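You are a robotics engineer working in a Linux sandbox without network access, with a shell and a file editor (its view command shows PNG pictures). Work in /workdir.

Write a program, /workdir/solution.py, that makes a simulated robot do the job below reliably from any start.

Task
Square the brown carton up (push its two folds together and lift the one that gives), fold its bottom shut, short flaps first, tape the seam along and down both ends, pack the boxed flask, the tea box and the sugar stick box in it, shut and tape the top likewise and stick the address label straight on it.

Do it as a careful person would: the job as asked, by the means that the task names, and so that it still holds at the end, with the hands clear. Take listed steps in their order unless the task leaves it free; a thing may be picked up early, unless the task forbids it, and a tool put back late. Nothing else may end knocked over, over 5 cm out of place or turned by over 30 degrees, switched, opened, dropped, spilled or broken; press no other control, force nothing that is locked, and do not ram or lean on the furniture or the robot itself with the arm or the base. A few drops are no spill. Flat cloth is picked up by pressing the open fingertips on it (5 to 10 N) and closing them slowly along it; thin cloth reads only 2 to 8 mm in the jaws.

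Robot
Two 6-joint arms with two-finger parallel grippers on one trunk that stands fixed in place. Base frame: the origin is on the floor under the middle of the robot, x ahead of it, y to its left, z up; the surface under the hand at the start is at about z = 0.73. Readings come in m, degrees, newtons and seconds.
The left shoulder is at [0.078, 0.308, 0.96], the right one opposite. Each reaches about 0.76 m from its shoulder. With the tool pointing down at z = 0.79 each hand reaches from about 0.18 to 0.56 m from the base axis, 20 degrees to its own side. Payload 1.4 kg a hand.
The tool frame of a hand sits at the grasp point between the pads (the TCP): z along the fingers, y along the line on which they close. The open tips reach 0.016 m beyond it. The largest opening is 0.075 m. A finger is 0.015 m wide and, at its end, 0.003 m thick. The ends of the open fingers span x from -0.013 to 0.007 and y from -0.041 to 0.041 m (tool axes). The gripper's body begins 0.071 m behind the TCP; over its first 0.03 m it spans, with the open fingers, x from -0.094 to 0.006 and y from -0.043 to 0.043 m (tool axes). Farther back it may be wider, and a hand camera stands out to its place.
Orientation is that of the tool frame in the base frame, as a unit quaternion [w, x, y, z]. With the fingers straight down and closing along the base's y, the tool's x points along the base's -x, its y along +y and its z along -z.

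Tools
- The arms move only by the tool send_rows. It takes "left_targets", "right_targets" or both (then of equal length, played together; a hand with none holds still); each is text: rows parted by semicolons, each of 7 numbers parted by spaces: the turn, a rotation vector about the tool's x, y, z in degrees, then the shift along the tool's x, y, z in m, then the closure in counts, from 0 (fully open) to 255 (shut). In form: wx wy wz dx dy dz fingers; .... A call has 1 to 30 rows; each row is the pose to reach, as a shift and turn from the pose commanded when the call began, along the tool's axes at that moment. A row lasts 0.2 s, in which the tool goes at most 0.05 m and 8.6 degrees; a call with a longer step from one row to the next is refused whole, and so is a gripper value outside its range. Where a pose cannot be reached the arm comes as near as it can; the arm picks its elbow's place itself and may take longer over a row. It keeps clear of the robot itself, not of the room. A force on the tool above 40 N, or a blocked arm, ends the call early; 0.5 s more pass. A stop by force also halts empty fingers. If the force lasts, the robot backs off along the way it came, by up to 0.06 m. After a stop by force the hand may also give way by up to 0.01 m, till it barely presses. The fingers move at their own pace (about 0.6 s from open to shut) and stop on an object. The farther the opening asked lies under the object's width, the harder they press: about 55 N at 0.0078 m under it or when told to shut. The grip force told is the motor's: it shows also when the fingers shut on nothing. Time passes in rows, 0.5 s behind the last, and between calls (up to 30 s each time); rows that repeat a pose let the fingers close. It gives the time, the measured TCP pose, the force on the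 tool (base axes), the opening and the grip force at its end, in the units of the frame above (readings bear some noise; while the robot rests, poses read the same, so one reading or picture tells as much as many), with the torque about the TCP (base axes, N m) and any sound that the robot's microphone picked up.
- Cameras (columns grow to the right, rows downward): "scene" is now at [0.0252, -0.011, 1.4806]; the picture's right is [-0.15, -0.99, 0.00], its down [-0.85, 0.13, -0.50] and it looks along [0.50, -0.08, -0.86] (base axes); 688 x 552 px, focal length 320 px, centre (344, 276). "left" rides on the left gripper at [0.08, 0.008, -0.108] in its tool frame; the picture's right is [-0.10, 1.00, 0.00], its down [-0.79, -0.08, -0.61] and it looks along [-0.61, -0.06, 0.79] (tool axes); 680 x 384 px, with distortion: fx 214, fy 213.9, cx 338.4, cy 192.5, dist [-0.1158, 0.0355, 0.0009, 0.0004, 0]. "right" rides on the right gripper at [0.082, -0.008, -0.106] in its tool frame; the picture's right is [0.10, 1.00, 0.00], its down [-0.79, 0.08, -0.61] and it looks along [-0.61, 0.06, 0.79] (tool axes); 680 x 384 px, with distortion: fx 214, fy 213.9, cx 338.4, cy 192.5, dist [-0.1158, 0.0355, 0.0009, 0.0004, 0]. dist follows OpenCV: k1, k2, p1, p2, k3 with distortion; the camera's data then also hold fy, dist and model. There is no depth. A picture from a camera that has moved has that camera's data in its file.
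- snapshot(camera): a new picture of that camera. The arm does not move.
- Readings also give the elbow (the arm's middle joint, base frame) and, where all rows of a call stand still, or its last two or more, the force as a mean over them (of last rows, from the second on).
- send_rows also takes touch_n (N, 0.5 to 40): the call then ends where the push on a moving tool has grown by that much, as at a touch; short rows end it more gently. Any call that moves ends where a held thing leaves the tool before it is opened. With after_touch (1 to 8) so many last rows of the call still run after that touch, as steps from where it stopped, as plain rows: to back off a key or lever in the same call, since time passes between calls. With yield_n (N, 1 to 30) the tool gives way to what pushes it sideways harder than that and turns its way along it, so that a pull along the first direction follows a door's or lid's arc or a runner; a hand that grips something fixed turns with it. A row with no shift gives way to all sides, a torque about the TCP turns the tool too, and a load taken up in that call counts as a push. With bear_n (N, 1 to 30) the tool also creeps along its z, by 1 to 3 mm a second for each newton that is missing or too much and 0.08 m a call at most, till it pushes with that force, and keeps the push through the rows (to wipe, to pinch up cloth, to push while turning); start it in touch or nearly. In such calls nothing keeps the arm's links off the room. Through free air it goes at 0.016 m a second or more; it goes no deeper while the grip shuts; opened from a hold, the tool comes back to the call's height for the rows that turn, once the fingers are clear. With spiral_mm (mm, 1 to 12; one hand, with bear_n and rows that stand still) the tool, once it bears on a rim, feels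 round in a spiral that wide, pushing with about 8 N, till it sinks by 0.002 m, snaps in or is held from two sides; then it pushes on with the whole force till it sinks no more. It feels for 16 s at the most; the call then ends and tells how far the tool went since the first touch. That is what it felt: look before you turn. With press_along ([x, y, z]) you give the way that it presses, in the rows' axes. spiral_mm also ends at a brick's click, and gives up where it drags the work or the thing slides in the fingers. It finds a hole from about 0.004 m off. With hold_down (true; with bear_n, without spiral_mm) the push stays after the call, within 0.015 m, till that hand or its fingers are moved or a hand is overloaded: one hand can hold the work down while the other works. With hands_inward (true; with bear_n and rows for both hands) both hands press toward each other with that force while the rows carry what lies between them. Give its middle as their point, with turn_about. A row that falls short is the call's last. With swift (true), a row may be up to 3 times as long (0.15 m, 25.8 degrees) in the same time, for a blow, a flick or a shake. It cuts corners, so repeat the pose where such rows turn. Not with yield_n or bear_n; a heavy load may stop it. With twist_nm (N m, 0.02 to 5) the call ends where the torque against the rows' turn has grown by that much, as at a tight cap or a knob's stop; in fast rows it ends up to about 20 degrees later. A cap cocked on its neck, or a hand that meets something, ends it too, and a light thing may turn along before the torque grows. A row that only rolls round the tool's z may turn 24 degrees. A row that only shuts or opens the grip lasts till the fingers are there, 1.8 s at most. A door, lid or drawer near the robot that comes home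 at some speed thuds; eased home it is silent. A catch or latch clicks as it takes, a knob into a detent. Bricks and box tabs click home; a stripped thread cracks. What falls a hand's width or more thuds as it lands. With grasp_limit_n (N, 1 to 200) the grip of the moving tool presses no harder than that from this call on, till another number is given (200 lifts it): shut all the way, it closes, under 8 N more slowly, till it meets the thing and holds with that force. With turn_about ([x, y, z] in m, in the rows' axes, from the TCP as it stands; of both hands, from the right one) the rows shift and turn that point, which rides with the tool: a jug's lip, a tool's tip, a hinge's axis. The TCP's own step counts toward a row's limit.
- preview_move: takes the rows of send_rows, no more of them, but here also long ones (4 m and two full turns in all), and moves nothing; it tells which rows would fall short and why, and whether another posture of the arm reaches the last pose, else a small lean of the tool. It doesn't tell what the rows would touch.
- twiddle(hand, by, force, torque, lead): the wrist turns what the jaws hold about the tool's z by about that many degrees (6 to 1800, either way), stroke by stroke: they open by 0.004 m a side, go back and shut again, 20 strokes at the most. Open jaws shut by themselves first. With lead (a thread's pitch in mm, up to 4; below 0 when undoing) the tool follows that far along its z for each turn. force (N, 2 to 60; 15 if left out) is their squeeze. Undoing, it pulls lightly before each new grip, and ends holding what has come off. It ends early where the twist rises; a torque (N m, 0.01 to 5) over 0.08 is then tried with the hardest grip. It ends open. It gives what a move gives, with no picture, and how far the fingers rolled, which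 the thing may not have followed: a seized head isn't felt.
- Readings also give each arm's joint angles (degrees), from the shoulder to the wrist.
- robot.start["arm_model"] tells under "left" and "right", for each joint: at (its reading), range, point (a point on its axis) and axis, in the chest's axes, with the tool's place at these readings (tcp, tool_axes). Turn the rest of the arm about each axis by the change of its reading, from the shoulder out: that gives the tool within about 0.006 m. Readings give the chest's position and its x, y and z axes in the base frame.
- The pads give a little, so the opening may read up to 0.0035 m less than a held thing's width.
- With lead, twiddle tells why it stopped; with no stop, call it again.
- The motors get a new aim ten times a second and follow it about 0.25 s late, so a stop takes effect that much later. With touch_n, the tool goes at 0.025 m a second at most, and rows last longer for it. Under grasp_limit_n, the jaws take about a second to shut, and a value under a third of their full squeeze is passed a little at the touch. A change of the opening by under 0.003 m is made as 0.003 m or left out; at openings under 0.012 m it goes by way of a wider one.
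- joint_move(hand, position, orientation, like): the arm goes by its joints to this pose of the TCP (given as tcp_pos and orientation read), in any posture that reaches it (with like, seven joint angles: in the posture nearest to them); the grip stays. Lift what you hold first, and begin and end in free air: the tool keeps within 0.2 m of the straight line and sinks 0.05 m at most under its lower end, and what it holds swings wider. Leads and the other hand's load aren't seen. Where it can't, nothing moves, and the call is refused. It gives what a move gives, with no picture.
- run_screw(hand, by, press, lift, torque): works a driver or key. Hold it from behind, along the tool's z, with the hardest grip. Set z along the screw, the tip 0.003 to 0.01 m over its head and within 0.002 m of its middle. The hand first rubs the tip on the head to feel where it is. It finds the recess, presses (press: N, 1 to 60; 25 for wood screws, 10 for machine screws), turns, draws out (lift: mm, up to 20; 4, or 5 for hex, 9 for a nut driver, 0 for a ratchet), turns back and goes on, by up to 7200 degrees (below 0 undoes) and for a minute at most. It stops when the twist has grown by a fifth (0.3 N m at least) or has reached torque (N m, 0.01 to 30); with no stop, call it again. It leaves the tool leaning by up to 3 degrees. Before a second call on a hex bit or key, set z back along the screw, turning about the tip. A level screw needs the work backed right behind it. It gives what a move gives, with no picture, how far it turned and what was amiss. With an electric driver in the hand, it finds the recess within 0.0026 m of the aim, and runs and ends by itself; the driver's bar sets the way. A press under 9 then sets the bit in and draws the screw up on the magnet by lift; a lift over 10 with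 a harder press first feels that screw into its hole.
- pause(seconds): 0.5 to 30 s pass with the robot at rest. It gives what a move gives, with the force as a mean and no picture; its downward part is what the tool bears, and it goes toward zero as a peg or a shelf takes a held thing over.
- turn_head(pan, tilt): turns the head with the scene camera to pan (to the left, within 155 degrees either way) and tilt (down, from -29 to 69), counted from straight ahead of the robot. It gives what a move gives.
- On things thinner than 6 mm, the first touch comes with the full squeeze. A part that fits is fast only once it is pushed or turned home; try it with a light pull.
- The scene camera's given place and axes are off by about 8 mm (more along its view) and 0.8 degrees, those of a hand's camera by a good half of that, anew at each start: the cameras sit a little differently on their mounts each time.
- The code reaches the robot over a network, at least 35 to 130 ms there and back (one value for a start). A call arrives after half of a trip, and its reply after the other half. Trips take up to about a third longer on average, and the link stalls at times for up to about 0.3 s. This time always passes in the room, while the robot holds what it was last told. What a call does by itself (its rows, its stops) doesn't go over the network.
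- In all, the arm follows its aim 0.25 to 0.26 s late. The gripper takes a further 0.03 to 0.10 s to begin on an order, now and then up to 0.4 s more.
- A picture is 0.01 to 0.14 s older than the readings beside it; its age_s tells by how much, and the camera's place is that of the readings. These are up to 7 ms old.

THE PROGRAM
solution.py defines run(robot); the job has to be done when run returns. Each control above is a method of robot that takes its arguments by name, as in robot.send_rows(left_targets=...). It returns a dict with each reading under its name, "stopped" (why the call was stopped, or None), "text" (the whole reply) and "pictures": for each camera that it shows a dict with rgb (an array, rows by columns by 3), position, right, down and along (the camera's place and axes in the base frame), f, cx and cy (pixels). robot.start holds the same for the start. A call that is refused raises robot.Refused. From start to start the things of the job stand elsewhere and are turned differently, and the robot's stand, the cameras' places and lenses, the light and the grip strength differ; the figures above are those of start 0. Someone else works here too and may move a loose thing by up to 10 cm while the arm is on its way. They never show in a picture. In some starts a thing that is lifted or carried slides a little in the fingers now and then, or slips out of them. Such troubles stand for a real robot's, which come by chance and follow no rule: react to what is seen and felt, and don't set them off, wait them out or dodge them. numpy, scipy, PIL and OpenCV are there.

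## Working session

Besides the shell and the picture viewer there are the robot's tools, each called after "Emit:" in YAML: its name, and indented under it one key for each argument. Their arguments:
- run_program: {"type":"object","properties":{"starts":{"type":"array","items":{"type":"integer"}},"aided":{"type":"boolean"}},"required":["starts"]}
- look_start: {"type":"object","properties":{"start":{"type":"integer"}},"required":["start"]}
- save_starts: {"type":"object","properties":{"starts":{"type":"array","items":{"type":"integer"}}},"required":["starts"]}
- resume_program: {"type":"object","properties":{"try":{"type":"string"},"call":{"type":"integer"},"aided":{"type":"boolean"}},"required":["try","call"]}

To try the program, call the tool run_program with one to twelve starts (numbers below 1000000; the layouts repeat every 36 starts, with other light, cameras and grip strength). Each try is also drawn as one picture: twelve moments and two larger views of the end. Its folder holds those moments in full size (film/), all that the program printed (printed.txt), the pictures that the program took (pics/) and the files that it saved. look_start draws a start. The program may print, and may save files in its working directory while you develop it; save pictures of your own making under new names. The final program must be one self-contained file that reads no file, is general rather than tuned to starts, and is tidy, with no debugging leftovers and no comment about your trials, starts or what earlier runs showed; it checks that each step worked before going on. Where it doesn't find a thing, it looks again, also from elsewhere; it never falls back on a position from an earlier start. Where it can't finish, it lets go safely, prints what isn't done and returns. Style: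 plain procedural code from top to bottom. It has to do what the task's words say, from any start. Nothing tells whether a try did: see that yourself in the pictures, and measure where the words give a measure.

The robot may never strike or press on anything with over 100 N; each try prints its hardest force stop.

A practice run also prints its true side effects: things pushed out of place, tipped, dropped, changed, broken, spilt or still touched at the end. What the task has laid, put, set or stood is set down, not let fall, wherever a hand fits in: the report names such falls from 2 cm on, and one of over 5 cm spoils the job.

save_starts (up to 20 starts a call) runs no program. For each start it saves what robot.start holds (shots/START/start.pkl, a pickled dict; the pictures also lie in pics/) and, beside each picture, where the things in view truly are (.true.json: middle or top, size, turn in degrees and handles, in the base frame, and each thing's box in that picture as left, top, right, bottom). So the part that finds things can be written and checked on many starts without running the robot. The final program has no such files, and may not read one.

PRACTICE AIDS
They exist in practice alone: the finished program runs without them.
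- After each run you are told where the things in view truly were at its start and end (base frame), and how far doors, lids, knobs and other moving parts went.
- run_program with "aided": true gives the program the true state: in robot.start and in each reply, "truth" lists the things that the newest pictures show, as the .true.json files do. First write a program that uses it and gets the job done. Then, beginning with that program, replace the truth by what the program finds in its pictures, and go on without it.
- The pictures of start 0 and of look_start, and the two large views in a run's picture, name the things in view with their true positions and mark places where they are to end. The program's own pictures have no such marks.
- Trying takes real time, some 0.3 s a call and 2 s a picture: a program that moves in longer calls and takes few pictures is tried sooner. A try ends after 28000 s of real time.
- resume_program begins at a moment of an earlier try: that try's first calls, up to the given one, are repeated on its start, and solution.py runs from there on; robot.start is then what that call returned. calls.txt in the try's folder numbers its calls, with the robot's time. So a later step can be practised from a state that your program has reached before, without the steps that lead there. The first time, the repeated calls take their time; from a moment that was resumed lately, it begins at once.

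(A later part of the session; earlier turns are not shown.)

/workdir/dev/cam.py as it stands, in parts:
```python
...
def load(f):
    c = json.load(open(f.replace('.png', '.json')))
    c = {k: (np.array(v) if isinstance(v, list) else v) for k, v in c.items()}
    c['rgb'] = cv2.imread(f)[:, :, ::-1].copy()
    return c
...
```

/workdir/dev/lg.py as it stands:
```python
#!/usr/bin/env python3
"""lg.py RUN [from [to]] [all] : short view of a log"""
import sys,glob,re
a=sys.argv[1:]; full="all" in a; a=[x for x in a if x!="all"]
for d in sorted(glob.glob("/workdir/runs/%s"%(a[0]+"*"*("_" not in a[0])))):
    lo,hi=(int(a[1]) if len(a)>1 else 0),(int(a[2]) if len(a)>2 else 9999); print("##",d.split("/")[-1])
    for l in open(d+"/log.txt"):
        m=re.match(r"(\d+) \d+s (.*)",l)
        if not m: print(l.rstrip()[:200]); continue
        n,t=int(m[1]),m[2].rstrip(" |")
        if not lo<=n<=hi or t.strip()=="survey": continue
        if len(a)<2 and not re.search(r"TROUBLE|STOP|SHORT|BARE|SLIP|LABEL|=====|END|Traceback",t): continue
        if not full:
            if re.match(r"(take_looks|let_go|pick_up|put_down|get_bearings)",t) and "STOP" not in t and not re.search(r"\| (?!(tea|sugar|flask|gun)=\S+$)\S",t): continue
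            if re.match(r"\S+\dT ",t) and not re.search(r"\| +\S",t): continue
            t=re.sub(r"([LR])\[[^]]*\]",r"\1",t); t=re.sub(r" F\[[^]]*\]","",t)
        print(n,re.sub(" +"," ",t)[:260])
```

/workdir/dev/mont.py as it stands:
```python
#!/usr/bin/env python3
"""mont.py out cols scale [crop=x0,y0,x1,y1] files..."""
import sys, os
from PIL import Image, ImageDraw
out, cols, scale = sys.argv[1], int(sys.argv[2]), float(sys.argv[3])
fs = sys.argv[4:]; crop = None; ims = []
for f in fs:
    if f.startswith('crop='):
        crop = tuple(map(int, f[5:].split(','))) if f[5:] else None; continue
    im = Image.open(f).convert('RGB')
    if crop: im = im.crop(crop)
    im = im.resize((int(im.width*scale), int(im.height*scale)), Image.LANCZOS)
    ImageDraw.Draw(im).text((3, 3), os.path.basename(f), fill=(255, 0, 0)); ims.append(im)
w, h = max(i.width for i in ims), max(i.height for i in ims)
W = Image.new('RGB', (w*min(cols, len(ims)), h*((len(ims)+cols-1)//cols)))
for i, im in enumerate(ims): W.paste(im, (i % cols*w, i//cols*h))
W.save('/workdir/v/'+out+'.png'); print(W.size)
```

```bash
cd /workdir; for s in 0 8 13 19 34 9 10; do echo "=== $s"; python3 dev/lg.py 102_start$s | cut -c1-170 | tail -32; done
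```

```text
=== 0
## 102_start0
0 ===== 0 find the things real 0s
30 ===== 1 square the carton real 40s
48 TROUBLE pick_up:963 the flask was moved
50 ===== 1 square the carton real 78s
115 ===== 2 stand it bottom up real 206s
127 ===== 3 shut and tape the bottom real 235s
200  SLIP [3,0,2] -1.6 err[6,-3,-5] tilt 90.0 err[7,-1,-2] tilt 91.5 true 91
249  BARE 0
251  BARE 0
252 ===== 4 lay it on its end real 549s
268 ===== 5 stand it upright real 577s
280 ===== 6 pack the flask real 603s
288 pick_up:975 |L e[0,0,0] r0 o30.4 | STOP stopped in row 6 (left hand): the held thing left the tool; the commanded pose is now the measured one
293 ===== 6 pack the flask real 618s
313 ===== 7 pack the tea real 656s
332 ===== 8 pack the sugar real 692s
351 ===== 9 shut and tape the top real 723s
410  SLIP [0,0,0] 0.0 err[4,-4,-3] tilt 89.9 err[4,-4,-3] tilt 89.9 true 95
458  BARE 132
460  BARE 0
461 TROUBLE shut_and_tape:1695 the tape has a gap
463 ===== 9 shut and tape the top real 1035s
471 TROUBLE pinch_long_flap:1402 a long flap isn't in the jaws
475 ===== 9 shut and tape the top real 1050s
482 TROUBLE pinch_long_flap:1402 a long flap isn't in the jaws
486 ===== 9 shut and tape the top real 1067s
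493 TROUBLE pinch_long_flap:1402 a long flap isn't in the jaws
497 ===== 9 shut and tape the top real 1081s
504 TROUBLE pinch_long_flap:1402 a long flap isn't in the jaws
507 END real 1095s
=== 8
## 102_start8
0 ===== 0 find the things real 0s
30 ===== 1 square the carton real 55s
53 pick_up:975 |L e[0,0,0] r0 o42.9 | flask=[426,147,757,-90,0] STOP stopped in row 7 (left hand): the held thing left the tool; the commanded pose is now the measured on
58 ===== 1 square the carton real 125s
91 ===== 1 square the carton real 198s
124 ===== 1 square the carton real 256s
157 ===== 1 square the carton real 319s
225 ===== 2 stand it bottom up real 459s
266 ===== 3 shut and tape the bottom real 534s
269 TROUBLE command:211 the right arm doesn't reach
270 pick_up:957T |R e[1,-2,1] r1 o75.0 | STOP the right arm doesn't reach
272 ===== 3 shut and tape the bottom real 547s
275 TROUBLE command:211 the right arm doesn't reach
276 pick_up:957T |R e[1,-2,1] r1 o75.0 | STOP the right arm doesn't reach
278 ===== 3 shut and tape the bottom real 560s
281 TROUBLE command:211 the right arm doesn't reach
282 pick_up:957T |R e[1,-2,1] r1 o75.0 | STOP the right arm doesn't reach
284 ===== 3 shut and tape the bottom real 572s
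287 TROUBLE command:211 the right arm doesn't reach
288 pick_up:957T |R e[1,-2,1] r1 o75.0 | STOP the right arm doesn't reach
290 ===== 3 shut and tape the bottom real 584s
293 TROUBLE command:211 the right arm doesn't reach
294 pick_up:957T |R e[1,-2,1] r1 o75.0 | STOP the right arm doesn't reach
295 END real 594s
=== 13
257 SHORT stand_up:1209 right row 1 (row 1: the arm would meet the robot's body; short by 0.018 m and 8.0 degrees)
258 SHORT stand_up:1209 right row 1 (row 1: the arm would meet the robot's body; short by 0.019 m and 8.0 degrees)
259 SHORT stand_up:1209 right row 1 (row 1: the arm would meet the robot's body; short by 0.016 m and 7.0 degrees)
260 SHORT stand_up:1209 right row 1 (row 1: the arm would meet the robot's body; short by 0.017 m and 8.0 degrees)
261 SHORT stand_up:1209 right row 1 (row 1: the arm would meet the robot's body; short by 0.017 m and 8.0 degrees)
262 SHORT stand_up:1209 right row 1 (row 1: the arm would meet the robot's body; short by 0.018 m and 8.0 degrees)
263 SHORT stand_up:1209 right row 1 (row 1: the arm would meet the robot's body; short by 0.019 m and 8.0 degrees)
264 SHORT stand_up:1209 right row 1 (row 1: the arm would meet the robot's body; short by 0.019 m and 7.0 degrees)
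265 SHORT stand_up:1209 right row 1 (row 1: the arm would meet the robot's body; short by 0.02 m and 8.0 degrees)
266 SHORT stand_up:1209 right row 1 (row 1: the arm would meet the robot's body; short by 0.021 m and 7.0 degrees)
267 SHORT stand_up:1209 right row 1 (row 1: the arm would meet the robot's body; short by 0.021 m and 7.0 degrees)
268 SHORT stand_up:1209 right row 1 (row 1: the arm would meet the robot's body; short by 0.02 m and 7.0 degrees)
269 SHORT stand_up:1209 right row 1 (row 1: the arm would meet the robot's body; short by 0.018 m and 7.0 degrees)
270 SHORT stand_up:1209 right row 1 (row 1: the arm would meet the robot's body; short by 0.026 m and 7.0 degrees)
271 SHORT stand_up:1209 right row 1 (row 1: the arm would meet the robot's body; short by 0.03 m and 6.0 degrees)
272 SHORT stand_up:1209 right row 1 (row 1: the arm would meet the robot's body; short by 0.043 m and 8.0 degrees)
272 TROUBLE stand_up:1209 the right hand doesn't get there
273 TROUBLE command:211 the right arm doesn't reach
274 let_go:1017 |R e[-9,28,125] r22 o49.7 | STOP the right arm doesn't reach
277 SHORT stand_back:2036 right row 2 (row 2: the arm would meet the robot's body; short by 0.014 m and 2.0 degrees)
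278 SHORT stand_back:2036 right row 1 (row 1: the arm would meet the robot's body; short by 0.027 m and 6.0 degrees)
279 SHORT stand_back:2036 right row 1 (row 1: the arm would meet the robot's body; short by 0.013 m and 7.0 degrees)
280 SHORT stand_back:2036 right row 1 (row 1: the arm would meet the robot's body; short by 0.006 m and 5.0 degrees)
283 ===== 2 stand it bottom up real 375s
287 SHORT stand_up:1209 right row 20 (row 20: the arm would meet the robot's body; short by 0.014 m and 5.0 degrees)
288 SHORT stand_up:1209 right row 1 (row 1: the arm would meet the robot's body; short by 0.029 m and 7.0 degrees)
289 SHORT stand_up:1209 right row 1 (row 1: the arm would meet the robot's body; short by 0.025 m and 7.0 degrees)
290 SHORT stand_up:1209 right row 1 (row 1: the arm would meet the robot's body; short by 0.025 m and 7.0 degrees)
291 SHORT stand_up:1209 right row 1 (row 1: the arm would meet the robot's body; short by 0.026 m and 8.0 degrees)
291 TROUBLE stand_up:1209 the right hand doesn't get there
293 SHORT let_go:1017 right row 4 (row 4: the arm would meet the robot's body; short by 0.015 m and 3.0 degrees)
296 END real 393s
=== 19
## 102_start19
0 ===== 0 find the things real 0s
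30 ===== 1 square the carton real 42s
97 ===== 2 stand it bottom up real 190s
101 SHORT stand_up:1209 right row 21 (row 21: the arm would meet the robot's body; short by 0.011 m and 5.0 degrees)
102 SHORT stand_up:1209 right row 1 (row 1: the arm would meet the robot's body; short by 0.014 m and 4.0 degrees)
103 SHORT stand_up:1209 right row 1 (row 1: the arm would meet the robot's body; short by 0.012 m and 4.0 degrees)
113 ===== 3 shut and tape the bottom real 215s
185 start_strip:1561T |L e[16,-12,17] r6 o43.7 |R e[0,0,0] r0 o0.0 | gun=[657,-451,759,105,0] kb=78 fb=72 thud STOP stopped in row 9 (right hand): the held thing left the
191 TROUBLE command:211 the right arm doesn't reach
192 pick_up:957T |L e[4,6,-4] r1 o43.5 |R e[5,0,0] r0 o75.0 | STOP the right arm doesn't reach
197 ===== 3 shut and tape the bottom real 430s
200 TROUBLE command:211 the right arm doesn't reach
201 pick_up:957T |R e[5,0,-1] r0 o75.0 | STOP the right arm doesn't reach
203 ===== 3 shut and tape the bottom real 436s
206 TROUBLE command:211 the right arm doesn't reach
207 pick_up:957T |R e[5,0,-1] r0 o75.0 | STOP the right arm doesn't reach
209 ===== 3 shut and tape the bottom real 441s
212 TROUBLE command:211 the right arm doesn't reach
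213 pick_up:957T |R e[5,0,-1] r0 o75.0 | STOP the right arm doesn't reach
215 ===== 3 shut and tape the bottom real 447s
218 TROUBLE command:211 the right arm doesn't reach
219 pick_up:957T |R e[5,0,-1] r0 o75.0 | STOP the right arm doesn't reach
220 END real 451s
=== 34
## 102_start34
0 ===== 0 find the things real 0s
30 ===== 1 square the carton real 54s
54 pick_up:975 |L e[0,0,0] r0 o25.7 | STOP stopped in row 6 (left hand): the held thing left the tool; the commanded pose is now the measured one
59 ===== 1 square the carton real 132s
118 ===== 2 stand it bottom up real 258s
130 ===== 3 shut and tape the bottom real 288s
141 put_down:985T |R e[0,0,0] r0 o0.0 | gun=[488,-573,759,39,0] STOP stopped in row 5 (right hand): the held thing left the tool; the commanded pose is now the measured o
146 ===== 3 shut and tape the bottom real 313s
221  SLIP [-2,0,1] -1.0 err[6,-3,1] tilt 89.8 err[7,-1,-1] tilt 90.8 true 91
270  BARE 0
272  BARE 0
273 ===== 4 lay it on its end real 630s
289 ===== 5 stand it upright real 662s
301 ===== 6 pack the flask real 689s
320 ===== 7 pack the tea real 728s
339 ===== 8 pack the sugar real 760s
358 ===== 9 shut and tape the top real 798s
416  SLIP [-3,0,4] -1.3 err[0,-3,0] tilt 90.3 err[3,2,-4] tilt 91.5 true 91
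454 put_down:985T |R e[0,0,0] r0 o0.0 | gun=[509,-556,777,59,94] thud STOP stopped in row 17 (right hand): the held thing left the tool; the commanded pose is now the mea
462 ===== 9 shut and tape the top real 1103s
474 ===== 9 shut and tape the top real 1115s
486 ===== 9 shut and tape the top real 1125s
498 ===== 9 shut and tape the top real 1134s
509 END real 1142s
=== 9
497 SHORT end_strip:1624 right row 1 (row 1: the arm would meet the other arm; short by 0.009 m and 2.0 degrees)
499 SHORT end_strip:1623 right row 3 (row 3: the arm would meet the other arm; short by 0.004 m and 2.0 degrees)
505 SHORT end_strip:1628 right row 1 (row 1: the arm would meet the other arm; short by 0.006 m and 0.0 degrees)
506 SHORT end_strip:1628 right row 7 (row 7: the arm would meet the other arm; short by 0.006 m and 1.0 degrees)
523  BARE 24
525  BARE 0
526 ===== 4 lay it on its end real 1161s
542 ===== 5 stand it upright real 1193s
554 ===== 6 pack the flask real 1219s
576 ===== 7 pack the tea real 1259s
595 ===== 8 pack the sugar real 1295s
614 ===== 9 shut and tape the top real 1333s
673  SLIP [1,0,-2] -2.9 err[5,0,-4] tilt 90.2 err[5,0,-3] tilt 93.0 true 91
722  BARE 0
724  BARE 0
725 ===== 10 put the gun back real 1682s
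741 ===== 11 stick the label on real 1705s
745  LABEL 0.92 [617,213] -0 true [613,210,805] -90
750 take_label:1831 |L e[0,0,0] r0 o0.3 | label=[512,214,835,-91,34] feeder=[528,211,767,-91,0] STOP stopped in row 16 (left hand): the held thing left the tool; the comm
755 ===== 11 stick the label on real 1729s
759  LABEL 0.02 [526,212] 1 true [237,542,957] 44
759 TROUBLE take_label:1824 the label isn't seen on the feeder
761 ===== 11 stick the label on real 1736s
765  LABEL 0.03 [525,204] -1 true [237,542,957] 44
765 TROUBLE take_label:1824 the label isn't seen on the feeder
767 ===== 11 stick the label on real 1745s
771  LABEL 0.02 [526,215] 1 true [236,541,957] 44
771 TROUBLE take_label:1824 the label isn't seen on the feeder
773 ===== 11 stick the label on real 1753s
777  LABEL 0.03 [526,227] -0 true [236,541,957] 44
777 TROUBLE take_label:1824 the label isn't seen on the feeder
778 END real 1760s
=== 10
## 102_start10
0 ===== 0 find the things real 0s
30 ===== 1 square the carton real 53s
64 ===== 1 square the carton real 139s
139 ===== 2 stand it bottom up real 321s
151 ===== 3 shut and tape the bottom real 351s
224  SLIP [0,0,6] 0.2 err[5,-5,-3] tilt 89.4 err[7,0,-3] tilt 89.2 true 89
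270  BARE 0
272  BARE 0
273 ===== 4 lay it on its end real 672s
289 ===== 5 stand it upright real 707s
301 ===== 6 pack the flask real 738s
320 ===== 7 pack the tea real 775s
339 ===== 8 pack the sugar real 812s
355 TROUBLE pack:1765 the sugar doesn't get down into the carton
365 ===== 8 pack the sugar real 863s
381 TROUBLE pack:1765 the sugar doesn't get down into the carton
391 ===== 8 pack the sugar real 909s
407 TROUBLE pack:1765 the sugar doesn't get down into the carton
417 ===== 8 pack the sugar real 957s
436 ===== 9 shut and tape the top real 996s
495  SLIP [-2,0,5] 0.3 err[3,-4,-3] tilt 89.9 err[5,0,-4] tilt 89.7 true 90
542  BARE 0
544  BARE 0
545 ===== 10 put the gun back real 1346s
561 ===== 11 stick the label on real 1370s
573  LABEL 0.93 [538,61] 4 true [539,59,805] -86
596  LABEL 0.75 [485,-178] -31 true [488,-180,835] -121
596 END real 1459s
```

```bash
cd /workdir; cat dev/overlay.py; cat dev/lg.py; cat dev/mk.py
```

```text
# ================================================================ debug overlay
import sys, os, pickle, time, traceback, base64, zlib
DBG = {"calls": 0, "truth": {}, "told": {}, "ang": "", "n": 0}
LOGF = open("log.txt", "w")
os.makedirs("dbg", exist_ok=True)
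NAMES = {"boxed flask": "flask", "tea box": "tea", "sugar stick box": "sugar", "red tape gun": "gun", "label feeder": "feeder", "address label": "label",
         "brown carton": "C", "brown carton inside": "in"}


def log(*words):
    LOGF.write(("%d %.0fs " % (DBG["calls"], STATE["last"]["time_s"] if "last" in STATE else 0)) + " ".join(str(w) for w in words).replace(", ", ",") + "\n")
    LOGF.flush()


def mm(v):
    return (np.asarray(v) * 1000).round().astype(int).tolist()


class Spy:
    def __init__(s, robot):
        s.robot, s.start, s.Refused = robot, robot.start, robot.Refused
        s.note(robot.start)

    def note(s, r):
        for t in r.get("truth", []) or []:
            DBG["truth"][NAMES.get(t["name"], t["name"].replace("brown carton ", ""))] = dict(t, call=DBG["calls"])

    def __getattr__(s, name):
        def call(**k):
            DBG["calls"] += 1
            r = getattr(s.robot, name)(**k)
            s.note(r)
            for key in r:
                if "out of reach" in key:
                    log("SHORT", where(), key[:5], r[key][:110])
            if r.get("heard"):
                DBG["heard"] = DBG.get("heard", "") + " " + str(r["heard"])
            if name == "snapshot":
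                DBG["pic"] = r["pictures"][k["camera"]]
                if KEEP:
                    cv2.imwrite("dbg/%03d_%s_%s.jpg" % (DBG["calls"], k["camera"], DBG.get("tag") or where().split(":")[0]), np.asarray(DBG["pic"]["rgb"])[:, :, ::-1], [1, 92])
            return r
        return call


def where():
    f = sys._getframe(1)
    while f.f_code.co_name in ("move", "both", "travel", "rest", "roll", "follow", "call", "look", "logged", "snap", "survey", "find_carton", "find", "check", "accept_carton", "glance", "__getattr__") and f.f_back:
        f = f.f_back
    return "%s:%d" % (f.f_code.co_name, f.f_lineno)


def changes():
    s, T = "", DBG["truth"]
    for n, t in T.items():
        if "now" in t or t["call"] != DBG["calls"] or (n == "C" and "in" in T and T["in"]["call"] == DBG["calls"] and STATE["form"] in RIM):
            continue
        v = np.r_[np.array(t.get("centre", t.get("top"))) * 1000, t.get("yaw", 0), t.get("tilt", 0)]
        if n == "in" and STATE["form"] not in RIM:
            continue
        if n in DBG["told"] and np.abs(v - DBG["told"][n]).max() > 3.5:
            s += " %s=%s" % (n, v.round().astype(int).tolist())
        if n not in DBG["told"] or np.abs(v - DBG["told"][n]).max() > 3.5:
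            DBG["told"][n] = v
    for n, t in sorted(T.items()):
        if "now" in t and n not in ("back wall", "right wall") and t["call"] == DBG["calls"]:
            k = ("k" if "back" in n else n[0]) + n.split()[1][0]
            if abs(t["now"] - DBG["told"].get(k, 0)) > 2.5:
                DBG["told"][k] = t["now"]
                s += " %s=%d" % (k, t["now"])
    return s


def snap(camera="scene", tag=None):
    DBG["tag"] = tag
    STATE["robot"].snapshot(camera=camera)
    DBG["tag"] = None


_follow = follow


def follow(paths, **k):
    at, trouble = where(), None
    if sys._getframe(2).f_code.co_name == "travel":
        at += "T"
    try:
        _follow(paths, **k)
    except Trouble as e:
        trouble = e
    s = at
    for h in HANDS:
        if h in paths or ARMS[h]["way"][3].any():
            s += " |%s%s e%s r%.0f F%s o%.1f" % (h[0].upper(), mm(pose(h)[0]) if h in paths else "", mm(lag(h)), skew(h), np.round(STATE["last"][h + "_wrist_force"]).astype(int).tolist(), 1000 * opening(h))
    if "right" in paths and sys._getframe(2).f_code.co_name == "roll":
        s += " ro%s" % mm(roller_on(sys._getframe(2).f_locals["box"]))
    log(s, "|" + changes(), DBG.pop("heard", ""), "STOP %s" % trouble if trouble else "")
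    if trouble or at.split(":")[0] in SNAP:
        snap("scene", at.replace(":", "_"))
    if trouble:
        raise trouble


_look = look


def look(camera="scene"):
    state = pickle.dumps(({k: dict(v, pictures=None) if k == "last" else v for k, v in STATE.items() if k != "robot"}, ARMS, THINGS, PLAN, DONE))
    view = _look(camera)
    picture = dict(DBG["pic"], rgb=cv2.imencode(".png", np.asarray(DBG["pic"]["rgb"]))[1])
    pickle.dump((camera, picture, state, {n: t for n, t in DBG["truth"].items() if t["call"] == DBG["calls"]}), open("dbg/look_%03d.pkl" % DBG["calls"], "wb"))
    return view


_find = find


def find(name, view):
    seen = _find(name, view)
    t, s = DBG["truth"].get(name), ""
    if seen:
        s = "%s %.0f" % (mm(THINGS[name][0][:2]), THINGS[name][1])
    if seen and t and t["call"] == DBG["calls"]:
        s += " err %s %.0f" % (mm(THINGS[name][0][:2] - t["centre"][:2]), wrap(THINGS[name][1] - t["yaw"] - 90 * (name in ("feeder", "leaflet")), 180))
    old = DBG.get("f" + name)
    DBG["f" + name] = THINGS.get(name) if seen else None
    if not seen or old is None or apart(old, THINGS[name]) > 0.008 or sys._getframe(1).f_code.co_name == "pick_up":
        DBG["finds"] = DBG.get("finds", "") + " [%s %.2f %s]" % (name, seen, s)
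    if sys._getframe(1).f_code.co_name not in ("survey", "<listcomp>"):
        log("  find", DBG.pop("finds", ""))
    return seen


_survey = survey


def survey(*needed):
    try:
        return _survey(*needed)
    finally:
        log("  survey", DBG.pop("finds", ""), changes())


_accept_carton, _match_carton, _bare_length, _find_label = accept_carton, match_carton, bare_length, find_label


def match_carton(view, form, folds, wide):
    found = _match_carton(view, form, folds, wide)
    if wide:
        DBG["wide"] = DBG.get("wide", "") + " %s:%.2f" % (form, found[0])
    return found


def accept_carton(match, form, x):
    try:
        return _accept_carton(match, form, x)
    finally:
        t, s = DBG["truth"].get("in"), ""
        if t and t["call"] == DBG["calls"] and form in RIM:
            s = "err %s %.0f" % (mm(x[:2] - t["top"][:2]), wrap(x[2] - t["yaw"] - 90, 180))
        log("  carton", where(), form, "%.2f" % match, mm(x[:2]), "%.0f" % x[2], "sh%.0f" % x[3], s, DBG.pop("wide", ""), changes())


def bare_length(*a):
    length = _bare_length(*a)
    log("  BARE", mm(length))
    return length


def find_label(*a):
    label, match = _find_label(*a)
    t = DBG["truth"].get("label")
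    log("  LABEL %.2f" % match, mm(label[0][:2]), "%.0f" % label[1], "true %s %.0f" % (mm(t["centre"]), t["yaw"]) if t else "")
    return label, match


_note_slip = note_slip


def note_slip():
    try:
        _note_slip()
    finally:
        (p, R), t, s = pose("right"), DBG["truth"].get("gun"), ""
        for _, spot, grip in (FOR_TAPING, ARMS["right"]["grasp"]):
            s += " err%s tilt %.1f" % (mm(p + R @ grip.T @ (0.029 * Z - spot) - (t["centre"] if t else 0)), np.degrees(np.arccos((R @ grip.T)[2, 2])))
        log("  SLIP", mm(spot - HANDLE), "%.1f" % rotvec(grip @ FOR_TAPING[2].T)[1], s, "true", t and t["tilt"])


_make_plan = make_plan


def make_plan(*a):
    STATE["scores"], t = {}, time.time()
    zones = _make_plan(*a)
    log("  plan", *["%s=%s%d(%.1f)" % (n, mm(p[0][:2]), p[1], STATE["scores"][n]) for n, p in PLAN.items() if n in STATE["scores"] and DBG.get("p" + n) is not p and not DBG.update({"p" + n: p})], "%.1fs" % (time.time() - t))
    return zones


_calibrate_arm = calibrate_arm


def calibrate_arm(hand, *a):
    try:
        _calibrate_arm(hand, *a)
    finally:
        log("  calib", hand, ARMS[hand]["offset"].round(1).tolist(), mm(ARMS[hand]["shift"]), mm(STATE["mount"][hand]))


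_check = check


def check(worked, complaint):
    if not worked:
        log("TROUBLE", where(), complaint)
        snap("scene", "trouble")
    _check(worked, complaint)


class Done(Exception):
    pass


def checkpoint(name, extra=None):
    state = {k: v for k, v in STATE.items() if k not in ("robot", "last")}
    pickle.dump((state, ARMS, THINGS, PLAN, DONE), open("dbg/ck_%d.pkl" % DBG["calls"], "wb"))
    log("=====", name, "real %.0fs" % (time.time() - T0))


def logged(number, name, step):
    def logged():
        if number > UNTIL:
            raise Done()
        checkpoint("%d %s" % (number, name), number)
        step()
    return logged


ATTEMPTS = TRIES
STEPS = [(name, logged(number, name, step), done) for number, (name, step, done) in enumerate(STEPS)]
_run, _begin, T0 = run, begin, time.time()


def begin(robot):
    _begin(robot)
    if RESUME:
        state, arms, things, plan, done = pickle.loads(zlib.decompress(base64.b64decode(RESUME[1])))
        DBG["calls"] = RESUME[0]
        THINGS.clear()
        STATE.update(state), [ARMS[h].update(arms[h]) for h in HANDS], THINGS.update(things), PLAN.update(plan)
        DONE.update(done)


def run(robot):
    try:
        if "experiment" in globals():
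            robot = Spy(robot)
            begin(robot)
            experiment(robot)
        else:
            _run(Spy(robot))
    except Done:
        pass
    except Exception:
        log("Traceback", [(f.name, f.lineno) for f in traceback.extract_tb(sys.exc_info()[2])], repr(sys.exc_info()[1]))
        print(traceback.format_exc()[-100:])
    log("END real %.0fs" % (time.time() - T0))
#!/usr/bin/env python3
"""lg.py RUN [from [to]] [all] : short view of a log"""
import sys,glob,re
a=sys.argv[1:]; full="all" in a; a=[x for x in a if x!="all"]
for d in sorted(glob.glob("/workdir/runs/%s"%(a[0]+"*"*("_" not in a[0])))):
    lo,hi=(int(a[1]) if len(a)>1 else 0),(int(a[2]) if len(a)>2 else 9999); print("##",d.split("/")[-1])
    for l in open(d+"/log.txt"):
        m=re.match(r"(\d+) \d+s (.*)",l)
        if not m: print(l.rstrip()[:200]); continue
        n,t=int(m[1]),m[2].rstrip(" |")
        if not lo<=n<=hi or t.strip()=="survey": continue
        if len(a)<2 and not re.search(r"TROUBLE|STOP|SHORT|BARE|SLIP|LABEL|=====|END|Traceback",t): continue
        if not full:
            if re.match(r"(take_looks|let_go|pick_up|put_down|get_bearings)",t) and "STOP" not in t and not re.search(r"\| (?!(tea|sugar|flask|gun)=\S+$)\S",t): continue
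            if re.match(r"\S+\dT ",t) and not re.search(r"\| +\S",t): continue
            t=re.sub(r"([LR])\[[^]]*\]",r"\1",t); t=re.sub(r" F\[[^]]*\]","",t)
        print(n,re.sub(" +"," ",t)[:260])
#!/usr/bin/env python3
"""mk.py [until=N] [snap=f1,f2] [resume=RUN:CALL] [ex=file] [clean] -> solution.py"""
import sys, glob, base64, zlib, py_compile
a = dict(x.split("=", 1) if "=" in x else (x, 1) for x in sys.argv[1:])
s = "".join(open(f).read() for f in sorted(glob.glob("/workdir/src/[0-9]_*.py")))
if "clean" not in a:
    res = None
    if "resume" in a:
        run, call = a["resume"].split(":")
        res = (int(call), base64.b64encode(zlib.compress(open(f"/workdir/runs/{run}/dbg/ck_{call}.pkl", "rb").read())).decode())
    s += "\nTRIES, UNTIL, SNAP, KEEP, RESUME = %d, %d, %r, True, %r\n" % (int(a.get("tries", 6)), int(a.get("until", 99)), a.get("snap", "").split(","), res)
    s += open("/workdir/dev/overlay.py").read()
    if "ex" in a: s += open("/workdir/dev/" + a["ex"]).read()
open("/workdir/solution.py", "w").write(s); py_compile.compile("/workdir/solution.py", doraise=True)
```

```bash
cd /workdir; python3 dev/lg.py 102_start8 30 125 | cut -c1-200; grep -v "^[0-9]* " runs/102_start8/printed.txt | head -30 | cut -c1-200
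```

```text
## 102_start8
30  calib right [-0.3,0.2,1.1,-3.9,0.1,-0.8] [-11,0,8] [4,-2,3,-1,1,-2]
30 ===== 1 square the carton real 55s
31  plan gun=[420,-500]65(-6.7) shut upright=[435,-190]5(0.8) tape upright=[500,-130]60(0.5) shut bottom up=[415,-110]12(0.8) tape bottom up=[480,-90]60(0.7) pack=[420,-60]35(0.8) lift=[500,-90]60(0.8
33  find [sugar 0.88 [528,119] -13 err [0,0] -0]
38  find
38  find
38  find
40  find
40  find
40  find
46  find [flask 0.73 [421,201] -93 err [-1,53] -1]
48  survey [flask 0.79 [421,149] -92 err [-1,1] 0]
53 pick_up:975 |L e[0,0,0] r0 o42.9 | flask=[426,147,757,-90,0] STOP stopped in row 7 (left hand): the held thing left the tool; the commanded pose is now the measured one
58  find
58 ===== 1 square the carton real 125s
59  survey [tea 0.75 [525,306] 108 err [0,1] 0] [sugar 0.81 [420,320] -36 err [1,3] 1]
59  plan lift=[500,-90]60(0.8) 4.2s
61  find [sugar 0.88 [416,318] -37 err [-3,1] -0]
66  find
66  find
66  find
68  find
68  find
68  find
74  find [flask 0.88 [421,149] -91 err [-5,2] -1]
79  find
79  find
79  find [sugar 0.73 [406,358] -5 err [0,3] 0]
81  find [tea 0.00 ]
81  find
81  find
85  find [tea 0.74 [526,306] 107 err [1,1] -1]
85  find
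85  find
91  find
91 ===== 1 square the carton real 198s
92  survey [flask 0.78 [429,142] -91 err [0,1] -0]
92  plan lift=[500,-90]60(0.8) 4.2s
94  find [sugar 0.87 [403,357] -5 err [-3,2] -0]
99  find
99  find
99  find
101  find
101  find
101  find
107  find [flask 0.88 [425,144] -92 err [-4,3] -1]
112  find
112  find
112  find
114  find [tea 0.00 ]
114  find
114  find
118  find [tea 0.74 [527,307] 110 err [2,2] 2]
118  find
118  find
124  find
124 ===== 1 square the carton real 256s
125  survey [flask 0.79 [432,139] -92 err [0,0] 0]
125  plan lift=[500,-90]60(0.8) 5.0s
Trying to square the carton: stopped in row 7 (left hand): the held thing left the tool; the commanded pose is now the measured one.
Trying to square the carton: the flask doesn't get down to the table.
Trying to square the carton: the flask doesn't get down to the table.
Trying to square the carton: the flask doesn't get down to the table.
Trying to shut and tape the bottom: the right arm doesn't reach.
Trying to shut and tape the bottom: the right arm doesn't reach.
Trying to shut and tape the bottom: the right arm doesn't reach.
Trying to shut and tape the bottom: the right arm doesn't reach.
Trying to shut and tape the bottom: the right arm doesn't reach.
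Not done: shut and tape the bottom, lay it on its end, stand it upright, pack the flask, pack the tea, pack the sugar, shut and tape the top, put the gun back, stick the label on.
```

```bash
cd /workdir; sed -n '/^31 /p;/^7[4-9] /p;/^8[0-9] /p' runs/102_start8/log.txt | grep -v "find $" | cut -c1-330; grep -m3 "survey" runs/102_start8/log.txt | cut -c1-400; ls runs/102_start8/dbg | grep jpg | sed -n '20,50p' | tr '\n' ' '
```

```text
31 48s   survey  
31 48s   plan gun=[420,-500]65(-6.7) shut upright=[435,-190]5(0.8) tape upright=[500,-130]60(0.5) shut bottom up=[415,-110]12(0.8) tape bottom up=[480,-90]60(0.7) pack=[420,-60]35(0.8) lift=[500,-90]60(0.8) on end=[430,-110]0(0.8) square=[459,-191]5(0.6) 19.5s
74 134s   find  [flask 0.88 [421,149] -91 err [-5,2] -1]
75 135s pick_up:965 |L[424,149,823] e[1,1,3] r1 F[0,0,1] o75.0 |  
76 136s pick_up:967 |L[423,148,779] e[0,0,-1] r0 F[1,0,1] o75.0 |  
77 139s pick_up:969 |L[420,148,776] e[-3,0,-4] r1 F[-1,1,0] o53.2 |  
78 141s pick_up:975 |L[422,148,851] e[-1,0,-4] r1 F[-1,0,-2] o53.2 | flask=[426,146,831,-90,0]  
79 141s   find  [sugar 0.73 [406,358] -5 err [0,3] 0]
80 144s put_down:985T |L[521,200,858] e[1,-2,3] r1 F[-6,1,-3] o53.2 | flask=[524,199,839,-26,0]  
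81 144s   find  [tea 0.00 ]
82 145s put_down:989 |L[525,201,819] e[5,-2,24] r2 F[-7,2,11] o53.2 | flask=[537,195,801,-27,35]  
83 147s put_down:991 |L[520,203,852] e[1,0,-3] r0 F[-1,1,-2] o53.2 | flask=[530,197,831,-26,33]  
84 150s put_down:985T |L[424,150,854] e[1,1,-1] r1 F[1,0,-2] o53.2 | flask=[428,141,833,-89,33]  
85 150s   find  [tea 0.74 [526,306] 107 err [1,1] -1]
86 151s put_down:989 |L[428,142,806] e[5,-6,11] r2 F[0,-1,0] o53.2 | flask=[433,134,786,-91,21]  
87 153s put_down:993 |L[423,146,779] e[0,-3,3] r1 F[-1,0,0] o53.2 | flask=[429,142,760,-91,2]  
88 154s put_down:997 |L[422,147,779] e[-2,-2,-1] r0 F[-4,0,1] o75.0 |  
89 155s put_down:998 |L[420,146,847] e[-3,-2,-3] r1 F[0,0,-2] o75.0 |  
5 5s   survey  [flask 0.79 [421,149] 88 err [-1,1] 0] [tea 0.74 [525,307] 107 err [0,2] -1] [sugar 0.74 [532,120] -13 err [4,1] -0] [flat 0.89 [499,-191] 10] [gun 0.79 [663,-575] 36] [feeder 0.71 [676,207] 7] [leaflet 0.84 [930,-141] -8] 
18 30s   survey  
30 48s   survey  
046_left_pick_up.jpg 048_scene_pick_up.jpg 054_scene_pick_up_975.jpg 058_scene_recognise_carton.jpg 059_scene_prepare.jpg 061_left_pick_up.jpg 066_scene_pick_up.jpg 068_scene_put_down.jpg 074_left_pick_up.jpg 079_scene_pick_up.jpg 081_scene_put_down.jpg 085_scene_put_down.jpg 091_scene_recognise_carton.jpg 092_scene_prepare.jpg 094_left_pick_up.jpg 099_scene_pick_up.jpg 101_scene_put_down.jpg 107_left_pick_up.jpg 112_scene_pick_up.jpg 114_scene_put_down.jpg 118_scene_put_down.jpg 124_scene_recognise_carton.jpg 125_scene_prepare.jpg 127_left_pick_up.jpg 132_scene_pick_up.jpg 134_scene_put_down.jpg 140_left_pick_up.jpg 145_scene_pick_up.jpg 147_scene_put_down.jpg 151_scene_put_down.jpg 157_scene_recognise_carton.jpg 
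```

```bash
cd /workdir/dev; python3 mont.py a 2 1.5 crop=40,60,500,400 ../runs/102_start8/dbg/079_scene_pick_up.jpg ../runs/102_start8/dbg/081_scene_put_down.jpg; ls ../v/a.png; grep -o "^26[6-9].*" ../runs/102_start8/log.txt | cut -c1-300
```

```text
(1380, 510)
../v/a.png
266 465s   carton recognise_carton:831 bottom up 0.81 [409,-132] 16 sh-15 err [13,-23] -0  lying:0.63 bottom up:0.81 
266 465s ===== 3 shut and tape the bottom real 534s
267 465s   carton prepare:1986 bottom up 0.81 [409,-132] 16 sh-15 err [13,-23] -0  
268 465s   survey  [flask 0.78 [465,204] -35 err [0,1] -0] 
268 465s   plan lift=[500,-90]60(0.8) 4.8s
269 465s   survey  
269 465s TROUBLE command:211 the right arm doesn't reach
```

View /workdir/v/a.png

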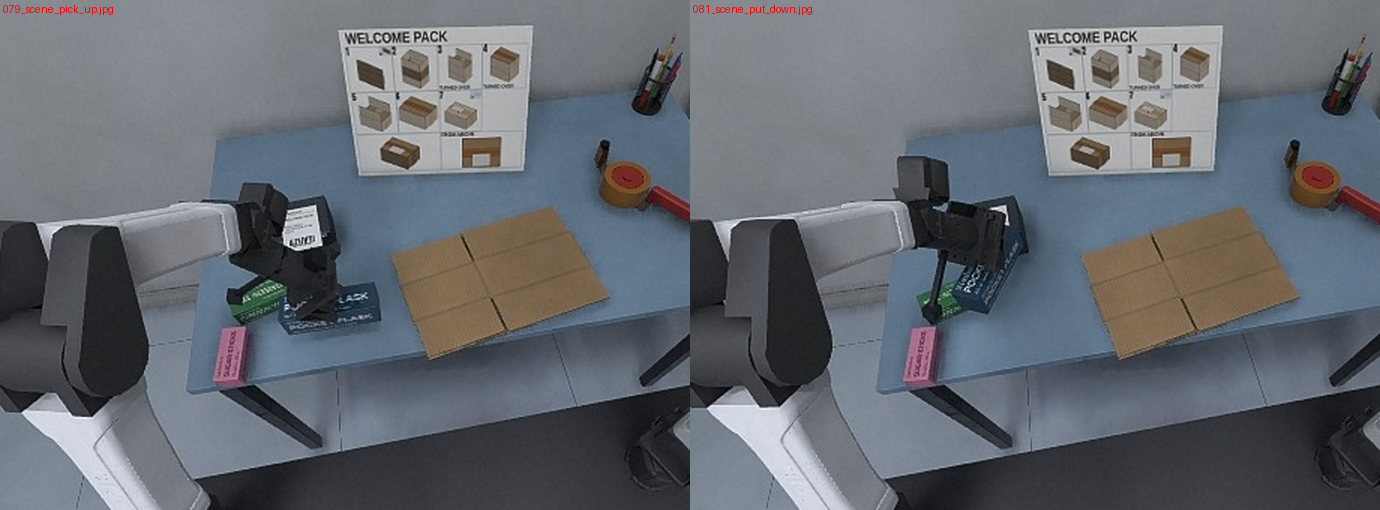

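```bash
cd /workdir; grep -H "held thing left" runs/09[3-9]*/log.txt runs/10*/log.txt | sed -e 's/runs\///; s/\/log.txt//; s/ F\[[^]]*\]//g; s/STOP stopped in//; s/: the held.*//' | cut -c1-190; python3 - <<'E'
import json,glob
for s in range(36):
    f=glob.glob(f'/workdir/shots/{s}/pics/*scene*.true.json')
    if not f: print(s,'none'); continue
    t=json.load(open(f[0])); t=t if isinstance(t,list) else t.get('things',t)
    d={x['name']:x for x in t}
    if s==0: print({k:(v.get('size')) for k,v in d.items() if 'size' in v})
    g=d.get('red tape gun')
    print(s, g and ([round(1000*v) for v in g['centre'][:2]], round(g['yaw'])), end='; ')
E
```

```text
098_start0:63 98s pick_up:950 |L[431,176,815] e[0,0,0] r0 o33.3 |   row 5 (left hand)
098_start13:331 596s put_down:966 |L[592,234,818] e[0,0,0] r0 o33.3 |   row 1 (left hand)
099_start22:335 648s pick_up:964 |L[347,292,856] e[0,0,0] r0 o42.3 | flask=[346,300,757,95,0]   row 6 (left hand)
099_start5:37 67s pick_up:964 |L[515,24,832] e[0,0,0] r0 o30.1 | sugar=[507,27,747,-8,0]   row 6 (left hand)
101_start19:39 71s put_down:981T |L[522,67,915] e[0,0,0] r0 o12.9 | sugar=[476,-2,786,-17,48]   row 8 (left hand)
101_start22:54 109s pick_up:971 |L[380,193,855] e[0,0,0] r0 o37.0 |   row 6 (left hand)
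101_start5:542 1017s put_down:981T |R[451,-548,869] e[0,0,0] r0 o0.0 | gun=[515,-575,759,32,0]  thud  row 17 (right hand)
102_start0:288 508s pick_up:975 |L[330,269,841] e[0,0,0] r0 o30.4 |   row 6 (left hand)
102_start19:185 346s start_strip:1561T |L e[16,-12,17] r6 o43.7 |R[534,-497,981] e[0,0,0] r0 o0.0 | gun=[657,-451,759,105,0] kb=78 fb=72  thud  row 9 (right hand)
102_start34:54 107s pick_up:975 |L[323,111,856] e[0,0,0] r0 o25.7 |   row 6 (left hand)
102_start34:141 275s put_down:985T |R[416,-534,843] e[0,0,0] r0 o0.0 | gun=[488,-573,759,39,0]   row 5 (right hand)
102_start34:454 882s put_down:985T |R[408,-535,851] e[0,0,0] r0 o0.0 | gun=[509,-556,777,59,94]  thud  row 17 (right hand)
102_start8:53 99s pick_up:975 |L[424,146,854] e[0,0,0] r0 o42.9 | flask=[426,147,757,-90,0]   row 7 (left hand)
102_start9:750 1315s take_label:1831 |L[456,218,872] e[0,0,0] r0 o0.3 | label=[512,214,835,-91,34] feeder=[528,211,767,-91,0]   row 16 (left hand)
{'boxed flask': [0.17, 0.054, 0.054], 'brown carton inside': [0.228, 0.158], 'tea box': [0.115, 0.052, 0.042], 'sugar stick box': [0.11, 0.045, 0.035], 'address label': [0.076, 0.114, 0.0], 'label feeder': [0.12, 0.118, 0.075]}
0 None; 1 None; 2 None; 3 None; 4 None; 5 None; 6 None; 7 None; 8 None; 9 None; 10 None; 11 None; 12 None; 13 None; 14 None; 15 None; 16 None; 17 None; 18 None; 19 None; 20 None; 21 None; 22 None; 23 None; 24 None; 25 ([401, -476], 7); 26 None; 27 None; 28 None; 29 None; 30 None; 31 None; 32 None; 33 None; 34 None; 35 None; 
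```

```bash
cd /workdir; python3 dev/lg.py 102_start19 183 193 all| cut -c1-220; python3 dev/lg.py 102_start34 448 464 all | cut -c1-220; cat dev/S.py; cat dev/dry.py | head -60
```

```text
## 102_start19
183 pick_up:975 |L e[4,1,-3] r1 F[-1,0,12] o43.5 |R[415,-537,823] e[-2,7,-8] r1 F[0,0,-5] o21.9 | gun=[422,-488,826,67,1]
184  find
184  find
184  find [tea 0.00 ]
185 start_strip:1561T |L e[16,-12,17] r6 F[0,1,3] o43.7 |R[534,-497,981] e[0,0,0] r0 F[0,-1,0] o0.0 | gun=[657,-451,759,105,0] kb=78 fb=72 thud STOP stopped in row 9 (right hand): the held thing left the tool; the comman
187 start_strip:1575 |L[347,-73,933] e[4,6,-4] r1 F[2,-2,16] o43.5 | kb=90 fb=90
188 let_go:1017 |L e[4,6,-4] r1 F[-1,0,15] o43.5 |R[500,-510,1048] e[1,0,0] r0 F[5,-4,2] o15.0
190 start_strip:1577T |L e[4,6,-4] r1 F[0,0,16] o43.5 |R[205,-560,1020] e[5,0,0] r0 F[2,-3,3] o75.0
191  survey [gun 0.78 [654,-448] 106]
191 TROUBLE command:211 the right arm doesn't reach
192 pick_up:957T |L e[4,6,-4] r1 F[0,0,16] o43.5 |R[205,-560,1020] e[5,0,0] r0 F[2,-3,3] o75.0 | STOP the right arm doesn't reach
## 102_start34
448 end_strip:1632 |L e[-3,5,4] r1 F[-2,0,17] o0.0 |R[253,-1,934] e[1,-12,-4] r3 F[-4,0,-2] o21.8 ro[121,-2,-62] | gun=[290,-29,906,-37,88] rip,snap,rip
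449 end_strip:1633 |L e[-3,5,4] r1 F[-2,0,17] o0.0 |R[305,-28,978] e[2,-4,9] r3 F[-7,5,-3] o21.8 ro[124,20,-51] | gun=[332,-48,934,-33,91] snap
450 end_strip:1634 |L e[-3,5,4] r1 F[-1,2,18] o0.0 |R[275,-23,999] e[-2,-3,-2] r0 F[2,0,-7] o21.8 ro[159,1,-32] | gun=[301,-48,953,-38,89]
451 end_strip:1635 |L e[-3,5,4] r1 F[-1,1,17] o0.0 |R[302,-42,1076] e[-2,-2,-2] r1 F[-1,2,-5] o21.8 ro[159,1,39] | gun=[320,-61,1026,-38,89]
452 run_strip:1615 |L[445,40,906] e[-2,-1,-2] r0 F[3,-3,0] o0.0 |R e[-2,-2,-1] r1 F[-1,0,-4] o21.8
454 put_down:985T |R[408,-535,851] e[0,0,0] r0 F[0,0,1] o0.0 | gun=[509,-556,777,59,94] thud STOP stopped in row 17 (right hand): the held thing left the tool; the commanded pose is now the measured one
456 let_go:1017 |L[412,63,968] e[1,-2,0] r0 F[1,-2,0] o15.0 | gun=[526,-565,776,52,90]
457 let_go:1017 |R[397,-548,923] e[0,1,-5] r0 F[0,0,-1] o15.0
459 stand_back:2036T |L[203,560,1017] e[3,0,-3] r0 F[-1,-3,-3] o75.0
461 stand_back:2036T |R[202,-559,1020] e[2,1,0] r0 F[3,-3,2] o75.0
462  carton recognise_carton:831 upright 0.86 [453,-150] 56 sh-1 upright:0.86
462 ===== 9 shut and tape the top real 1103s
463  carton prepare:1986 upright 0.85 [453,-150] 56 sh-2
"""offline access to the source"""
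import types, glob, pickle, json, cv2, numpy as np
from cam import load
from V import sheet, draw
def source(): return "".join(open(f).read() for f in sorted(glob.glob("/workdir/src/[0-9]_*.py")))
def mod():
    N = types.ModuleType("N"); exec(compile(source(), "src", "exec"), N.__dict__); return N
class Still:
    """a robot that shows given pictures"""
    def __init__(s, last, files): s.start = last; s.files = files
    def snapshot(s, camera): return dict(s.start, pictures={camera: load(s.files[camera])})
    def turn_head(s, **k): pass
def replay(N, file):
    camera, picture, state, truth = pickle.load(open(file, "rb")); st, arms, things, plan, *done = pickle.loads(state); N.DONE.clear(); N.DONE.update(*done)
    picture = dict(picture, rgb=cv2.imdecode(picture["rgb"], 1))
    class R:
        def snapshot(s, camera): return {"pictures": {camera: picture}}
    for d, new in ((N.STATE, st), (N.ARMS, arms), (N.THINGS, things), (N.PLAN, plan)): d.clear(); d.update(new)
    N.STATE["robot"] = R(); return camera, truth
"""dry run on layouts: python dry.py starts..."""
from S import *
import sys,time,traceback
from multiprocessing import Pool
L=pickle.load(open("layouts.pkl","rb"))
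import os; VERB=os.environ.get('V')
def one(s):
    N=mod(); last=pickle.load(open(f'../shots/{s}/start.pkl','rb')); out=[]; worst={}
    class R:
        Refused=RuntimeError; start=last
        def send_rows(s,**k): return dict(last,stopped=None,text="",heard="rip")
        def turn_head(s,**k): pass
    N.begin(R()); N.THINGS.clear(); N.THINGS.update(L[s][1]); N.STATE["edges"]=L[s][0]; N.STATE["shear"]=0; N.STATE["gun place"]=N.THINGS["gun"]
    N.read_pose=lambda h:N.ARMS[h]["way"][:2]; N.DONE.add("bearings"); N.confirm_carton=N.glance=N.recognise_carton=lambda:None; N.bare_length=lambda *a:0; N.settle=lambda h:None; N.note_slip=lambda:None
    N.opening=lambda h:max(N.ARMS[h]["way"][2],.022 if N.ARMS[h]["held"] else .003)
    N.look=lambda c="scene":None; N.find=lambda n,v:True; N.survey=lambda *a:None; N.check=lambda a,b:None
    N.find_label=lambda v,g,z:(g,1)
    def fc(folds=None,loose=4):
        N.note_carton(N.STATE["form"],N.THINGS["carton"],N.STATE["folds"] if folds is None else folds); return N.on_rim(N.STATE["form"],N.THINGS["carton"])
    N.find_carton=fc; po=N.point_of
    def point_of(h,spot):
        w=N.ARMS[h]["way"][3][:3]; return po(h,spot)+(w*.003 if np.linalg.norm(w)>12 else 0)
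    ro=N.roller_on
    def roller_on(box):
        a,s,u=ro(box); return a+.03*(a<-.13 and u>-.006),s,u-.03*(a>.125)
    N.roller_on=roller_on
    N.point_of=point_of; fo=N.follow; moves=[]
    def where():
        f=sys._getframe(2)
        while f.f_code.co_name in("move","both","travel","rest","roll","set_grip"): f=f.f_back
        return "%s:%d"%(f.f_code.co_name,f.f_lineno)
    def follow(paths,**k):
        at=where()
        def note(kind,v,limit):
            if v<limit: key=(at.split(":")[0],kind); worst[key]=min(worst.get(key,(9e9,)),(round(v),at.split(":")[1]))
        for h,path in paths.items():
            for p,Rr,w,wr in path:
                q,m=N.inverse(h,p,Rr)
                if m<-5 and VERB: print(at,h,p.round(2),q.round(),round(m))
                note(h[0]+"reach",min(m,N.spare(h,q+N.wind_up(h,q,wr))),1)
                b=N.body(h,q,N.ARMS[h]["way"][2] if w is None else w,N.ARMS[h]["held"])
                note(h[0]+"trunk",1000*N.room(*b,[]),0); trunk,N.TRUNK=N.TRUNK,[]
                for n in N.THINGS:
                    if n in("carton","flat") or (at.split(":")[0] in("pick_up","put_down") and N.gap(N.THINGS[n],(p,0,(0.01,0.01)))<.03): continue
                    note(h[0]+"hits "+n,1000*N.room(*b,N.obstacles(*[o for o in N.THINGS if o!=n])[:None if n=="leaflet" else 1]),0)
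                N.TRUNK=trunk
        if at.startswith("put_down") and k.get("speed")==.05: moves.append(N.ARMS[list(paths)[0]]["grasp"][0][0]+list(paths)[0][0].upper())
        fo(paths,**k)
    N.follow=follow; t=time.time(); N.rest(*N.HANDS)
    for name,step,_ in N.STEPS[1:]:
        N.STATE["scores"]={}
        try: step()
        except N.Trouble as e: out.append("TROUBLE %s: %s"%(name,e)); break
        if name.startswith("squar"): out.append("plan "+" ".join("%s%d"%(k[:2]+k[5:6],round(10*v)) for k,v in N.STATE["scores"].items() if v<.55)+"".join(" %s(%d %d %d)"%(k[:2],*N.PLAN[k][0][:2]*100,N.PLAN[k][1]) for k in("square","shut bottom up","tape bottom up","on end","pack")))
        if name.startswith("stick"): out.append("lab %.1f"%N.STATE["scores"]["label"])
    return "%d %ds %s "%(s,time.time()-t,"".join(moves))+"; ".join(out)+" "+"; ".join("%s:%s %s %d"%(k[0],v[1],k[1],v[0]) for k,v in worst.items())
if __name__=="__main__":
    for r in Pool(2).imap(one,map(int,sys.argv[1:])): print(r,flush=True)
```

```bash
cd /workdir/dev; python3 - <<'E'
import pickle
L=pickle.load(open("layouts.pkl","rb"))
for s in range(36):
    g=L[s][1]["gun"]; print(s,(g[0][:2]*1000).round().astype(int).tolist(),round(g[1]),"e%d"%(L[s][0][0]*1000),end="; ")
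E
python3 mont.py a 3 2 crop=400,120,688,400 ../runs/102_start34/dbg/464_scene*.jpg ../runs/102_start19/dbg/191_scene*.jpg ../runs/102_start8/dbg/269_scene*.jpg; ls ../runs/102_start34/dbg | grep jpg | sed -n '/^45/p;/^46/p' | tr '\n' ' '
```

```text
0 [501, -660] 9 e250; 1 [550, -541] 18 e250; 2 [587, -676] 9 e350; 3 [498, -598] -2 e250; 4 [564, -663] -6 e200; 5 [520, -580] 0 e300; 6 [570, -569] 0 e350; 7 [520, -570] 0 e300; 8 [570, -521] 0 e350; 9 [520, -476] 0 e300; 10 [506, -680] -6 e200; 11 [526, -566] -2 e200; 12 [610, -663] -7 e250; 13 [441, -649] 13 e200; 14 [470, -512] 0 e250; 15 [561, -635] 26 e300; 16 [534, -613] -14 e250; 17 [548, -606] 11 e300; 18 [655, -631] -17 e300; 19 [528, -676] -7 e250; 20 [596, -604] 10 e350; 21 [622, -603] 19 e350; 22 [533, -552] 13 e300; 23 [520, -495] 0 e300; 24 [475, -603] -9 e250; 25 [401, -476] 7 e200; 26 [470, -513] 0 e250; 27 [520, -627] 0 e300; 28 [595, -652] 11 e350; 29 [494, -602] 10 e250; 30 [541, -695] 12 e300; 31 [470, -605] 0 e250; 32 [520, -680] 0 e300; 33 [534, -634] 22 e300; 34 [470, -543] 0 e250; 35 [588, -668] -11 e300; (1728, 560)
455_scene_put_down_985T.jpg 462_scene_recognise_carton.jpg 463_scene_prepare.jpg 464_scene_prepare.jpg 466_scene_prepare.jpg 469_scene_prepare.jpg 
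```

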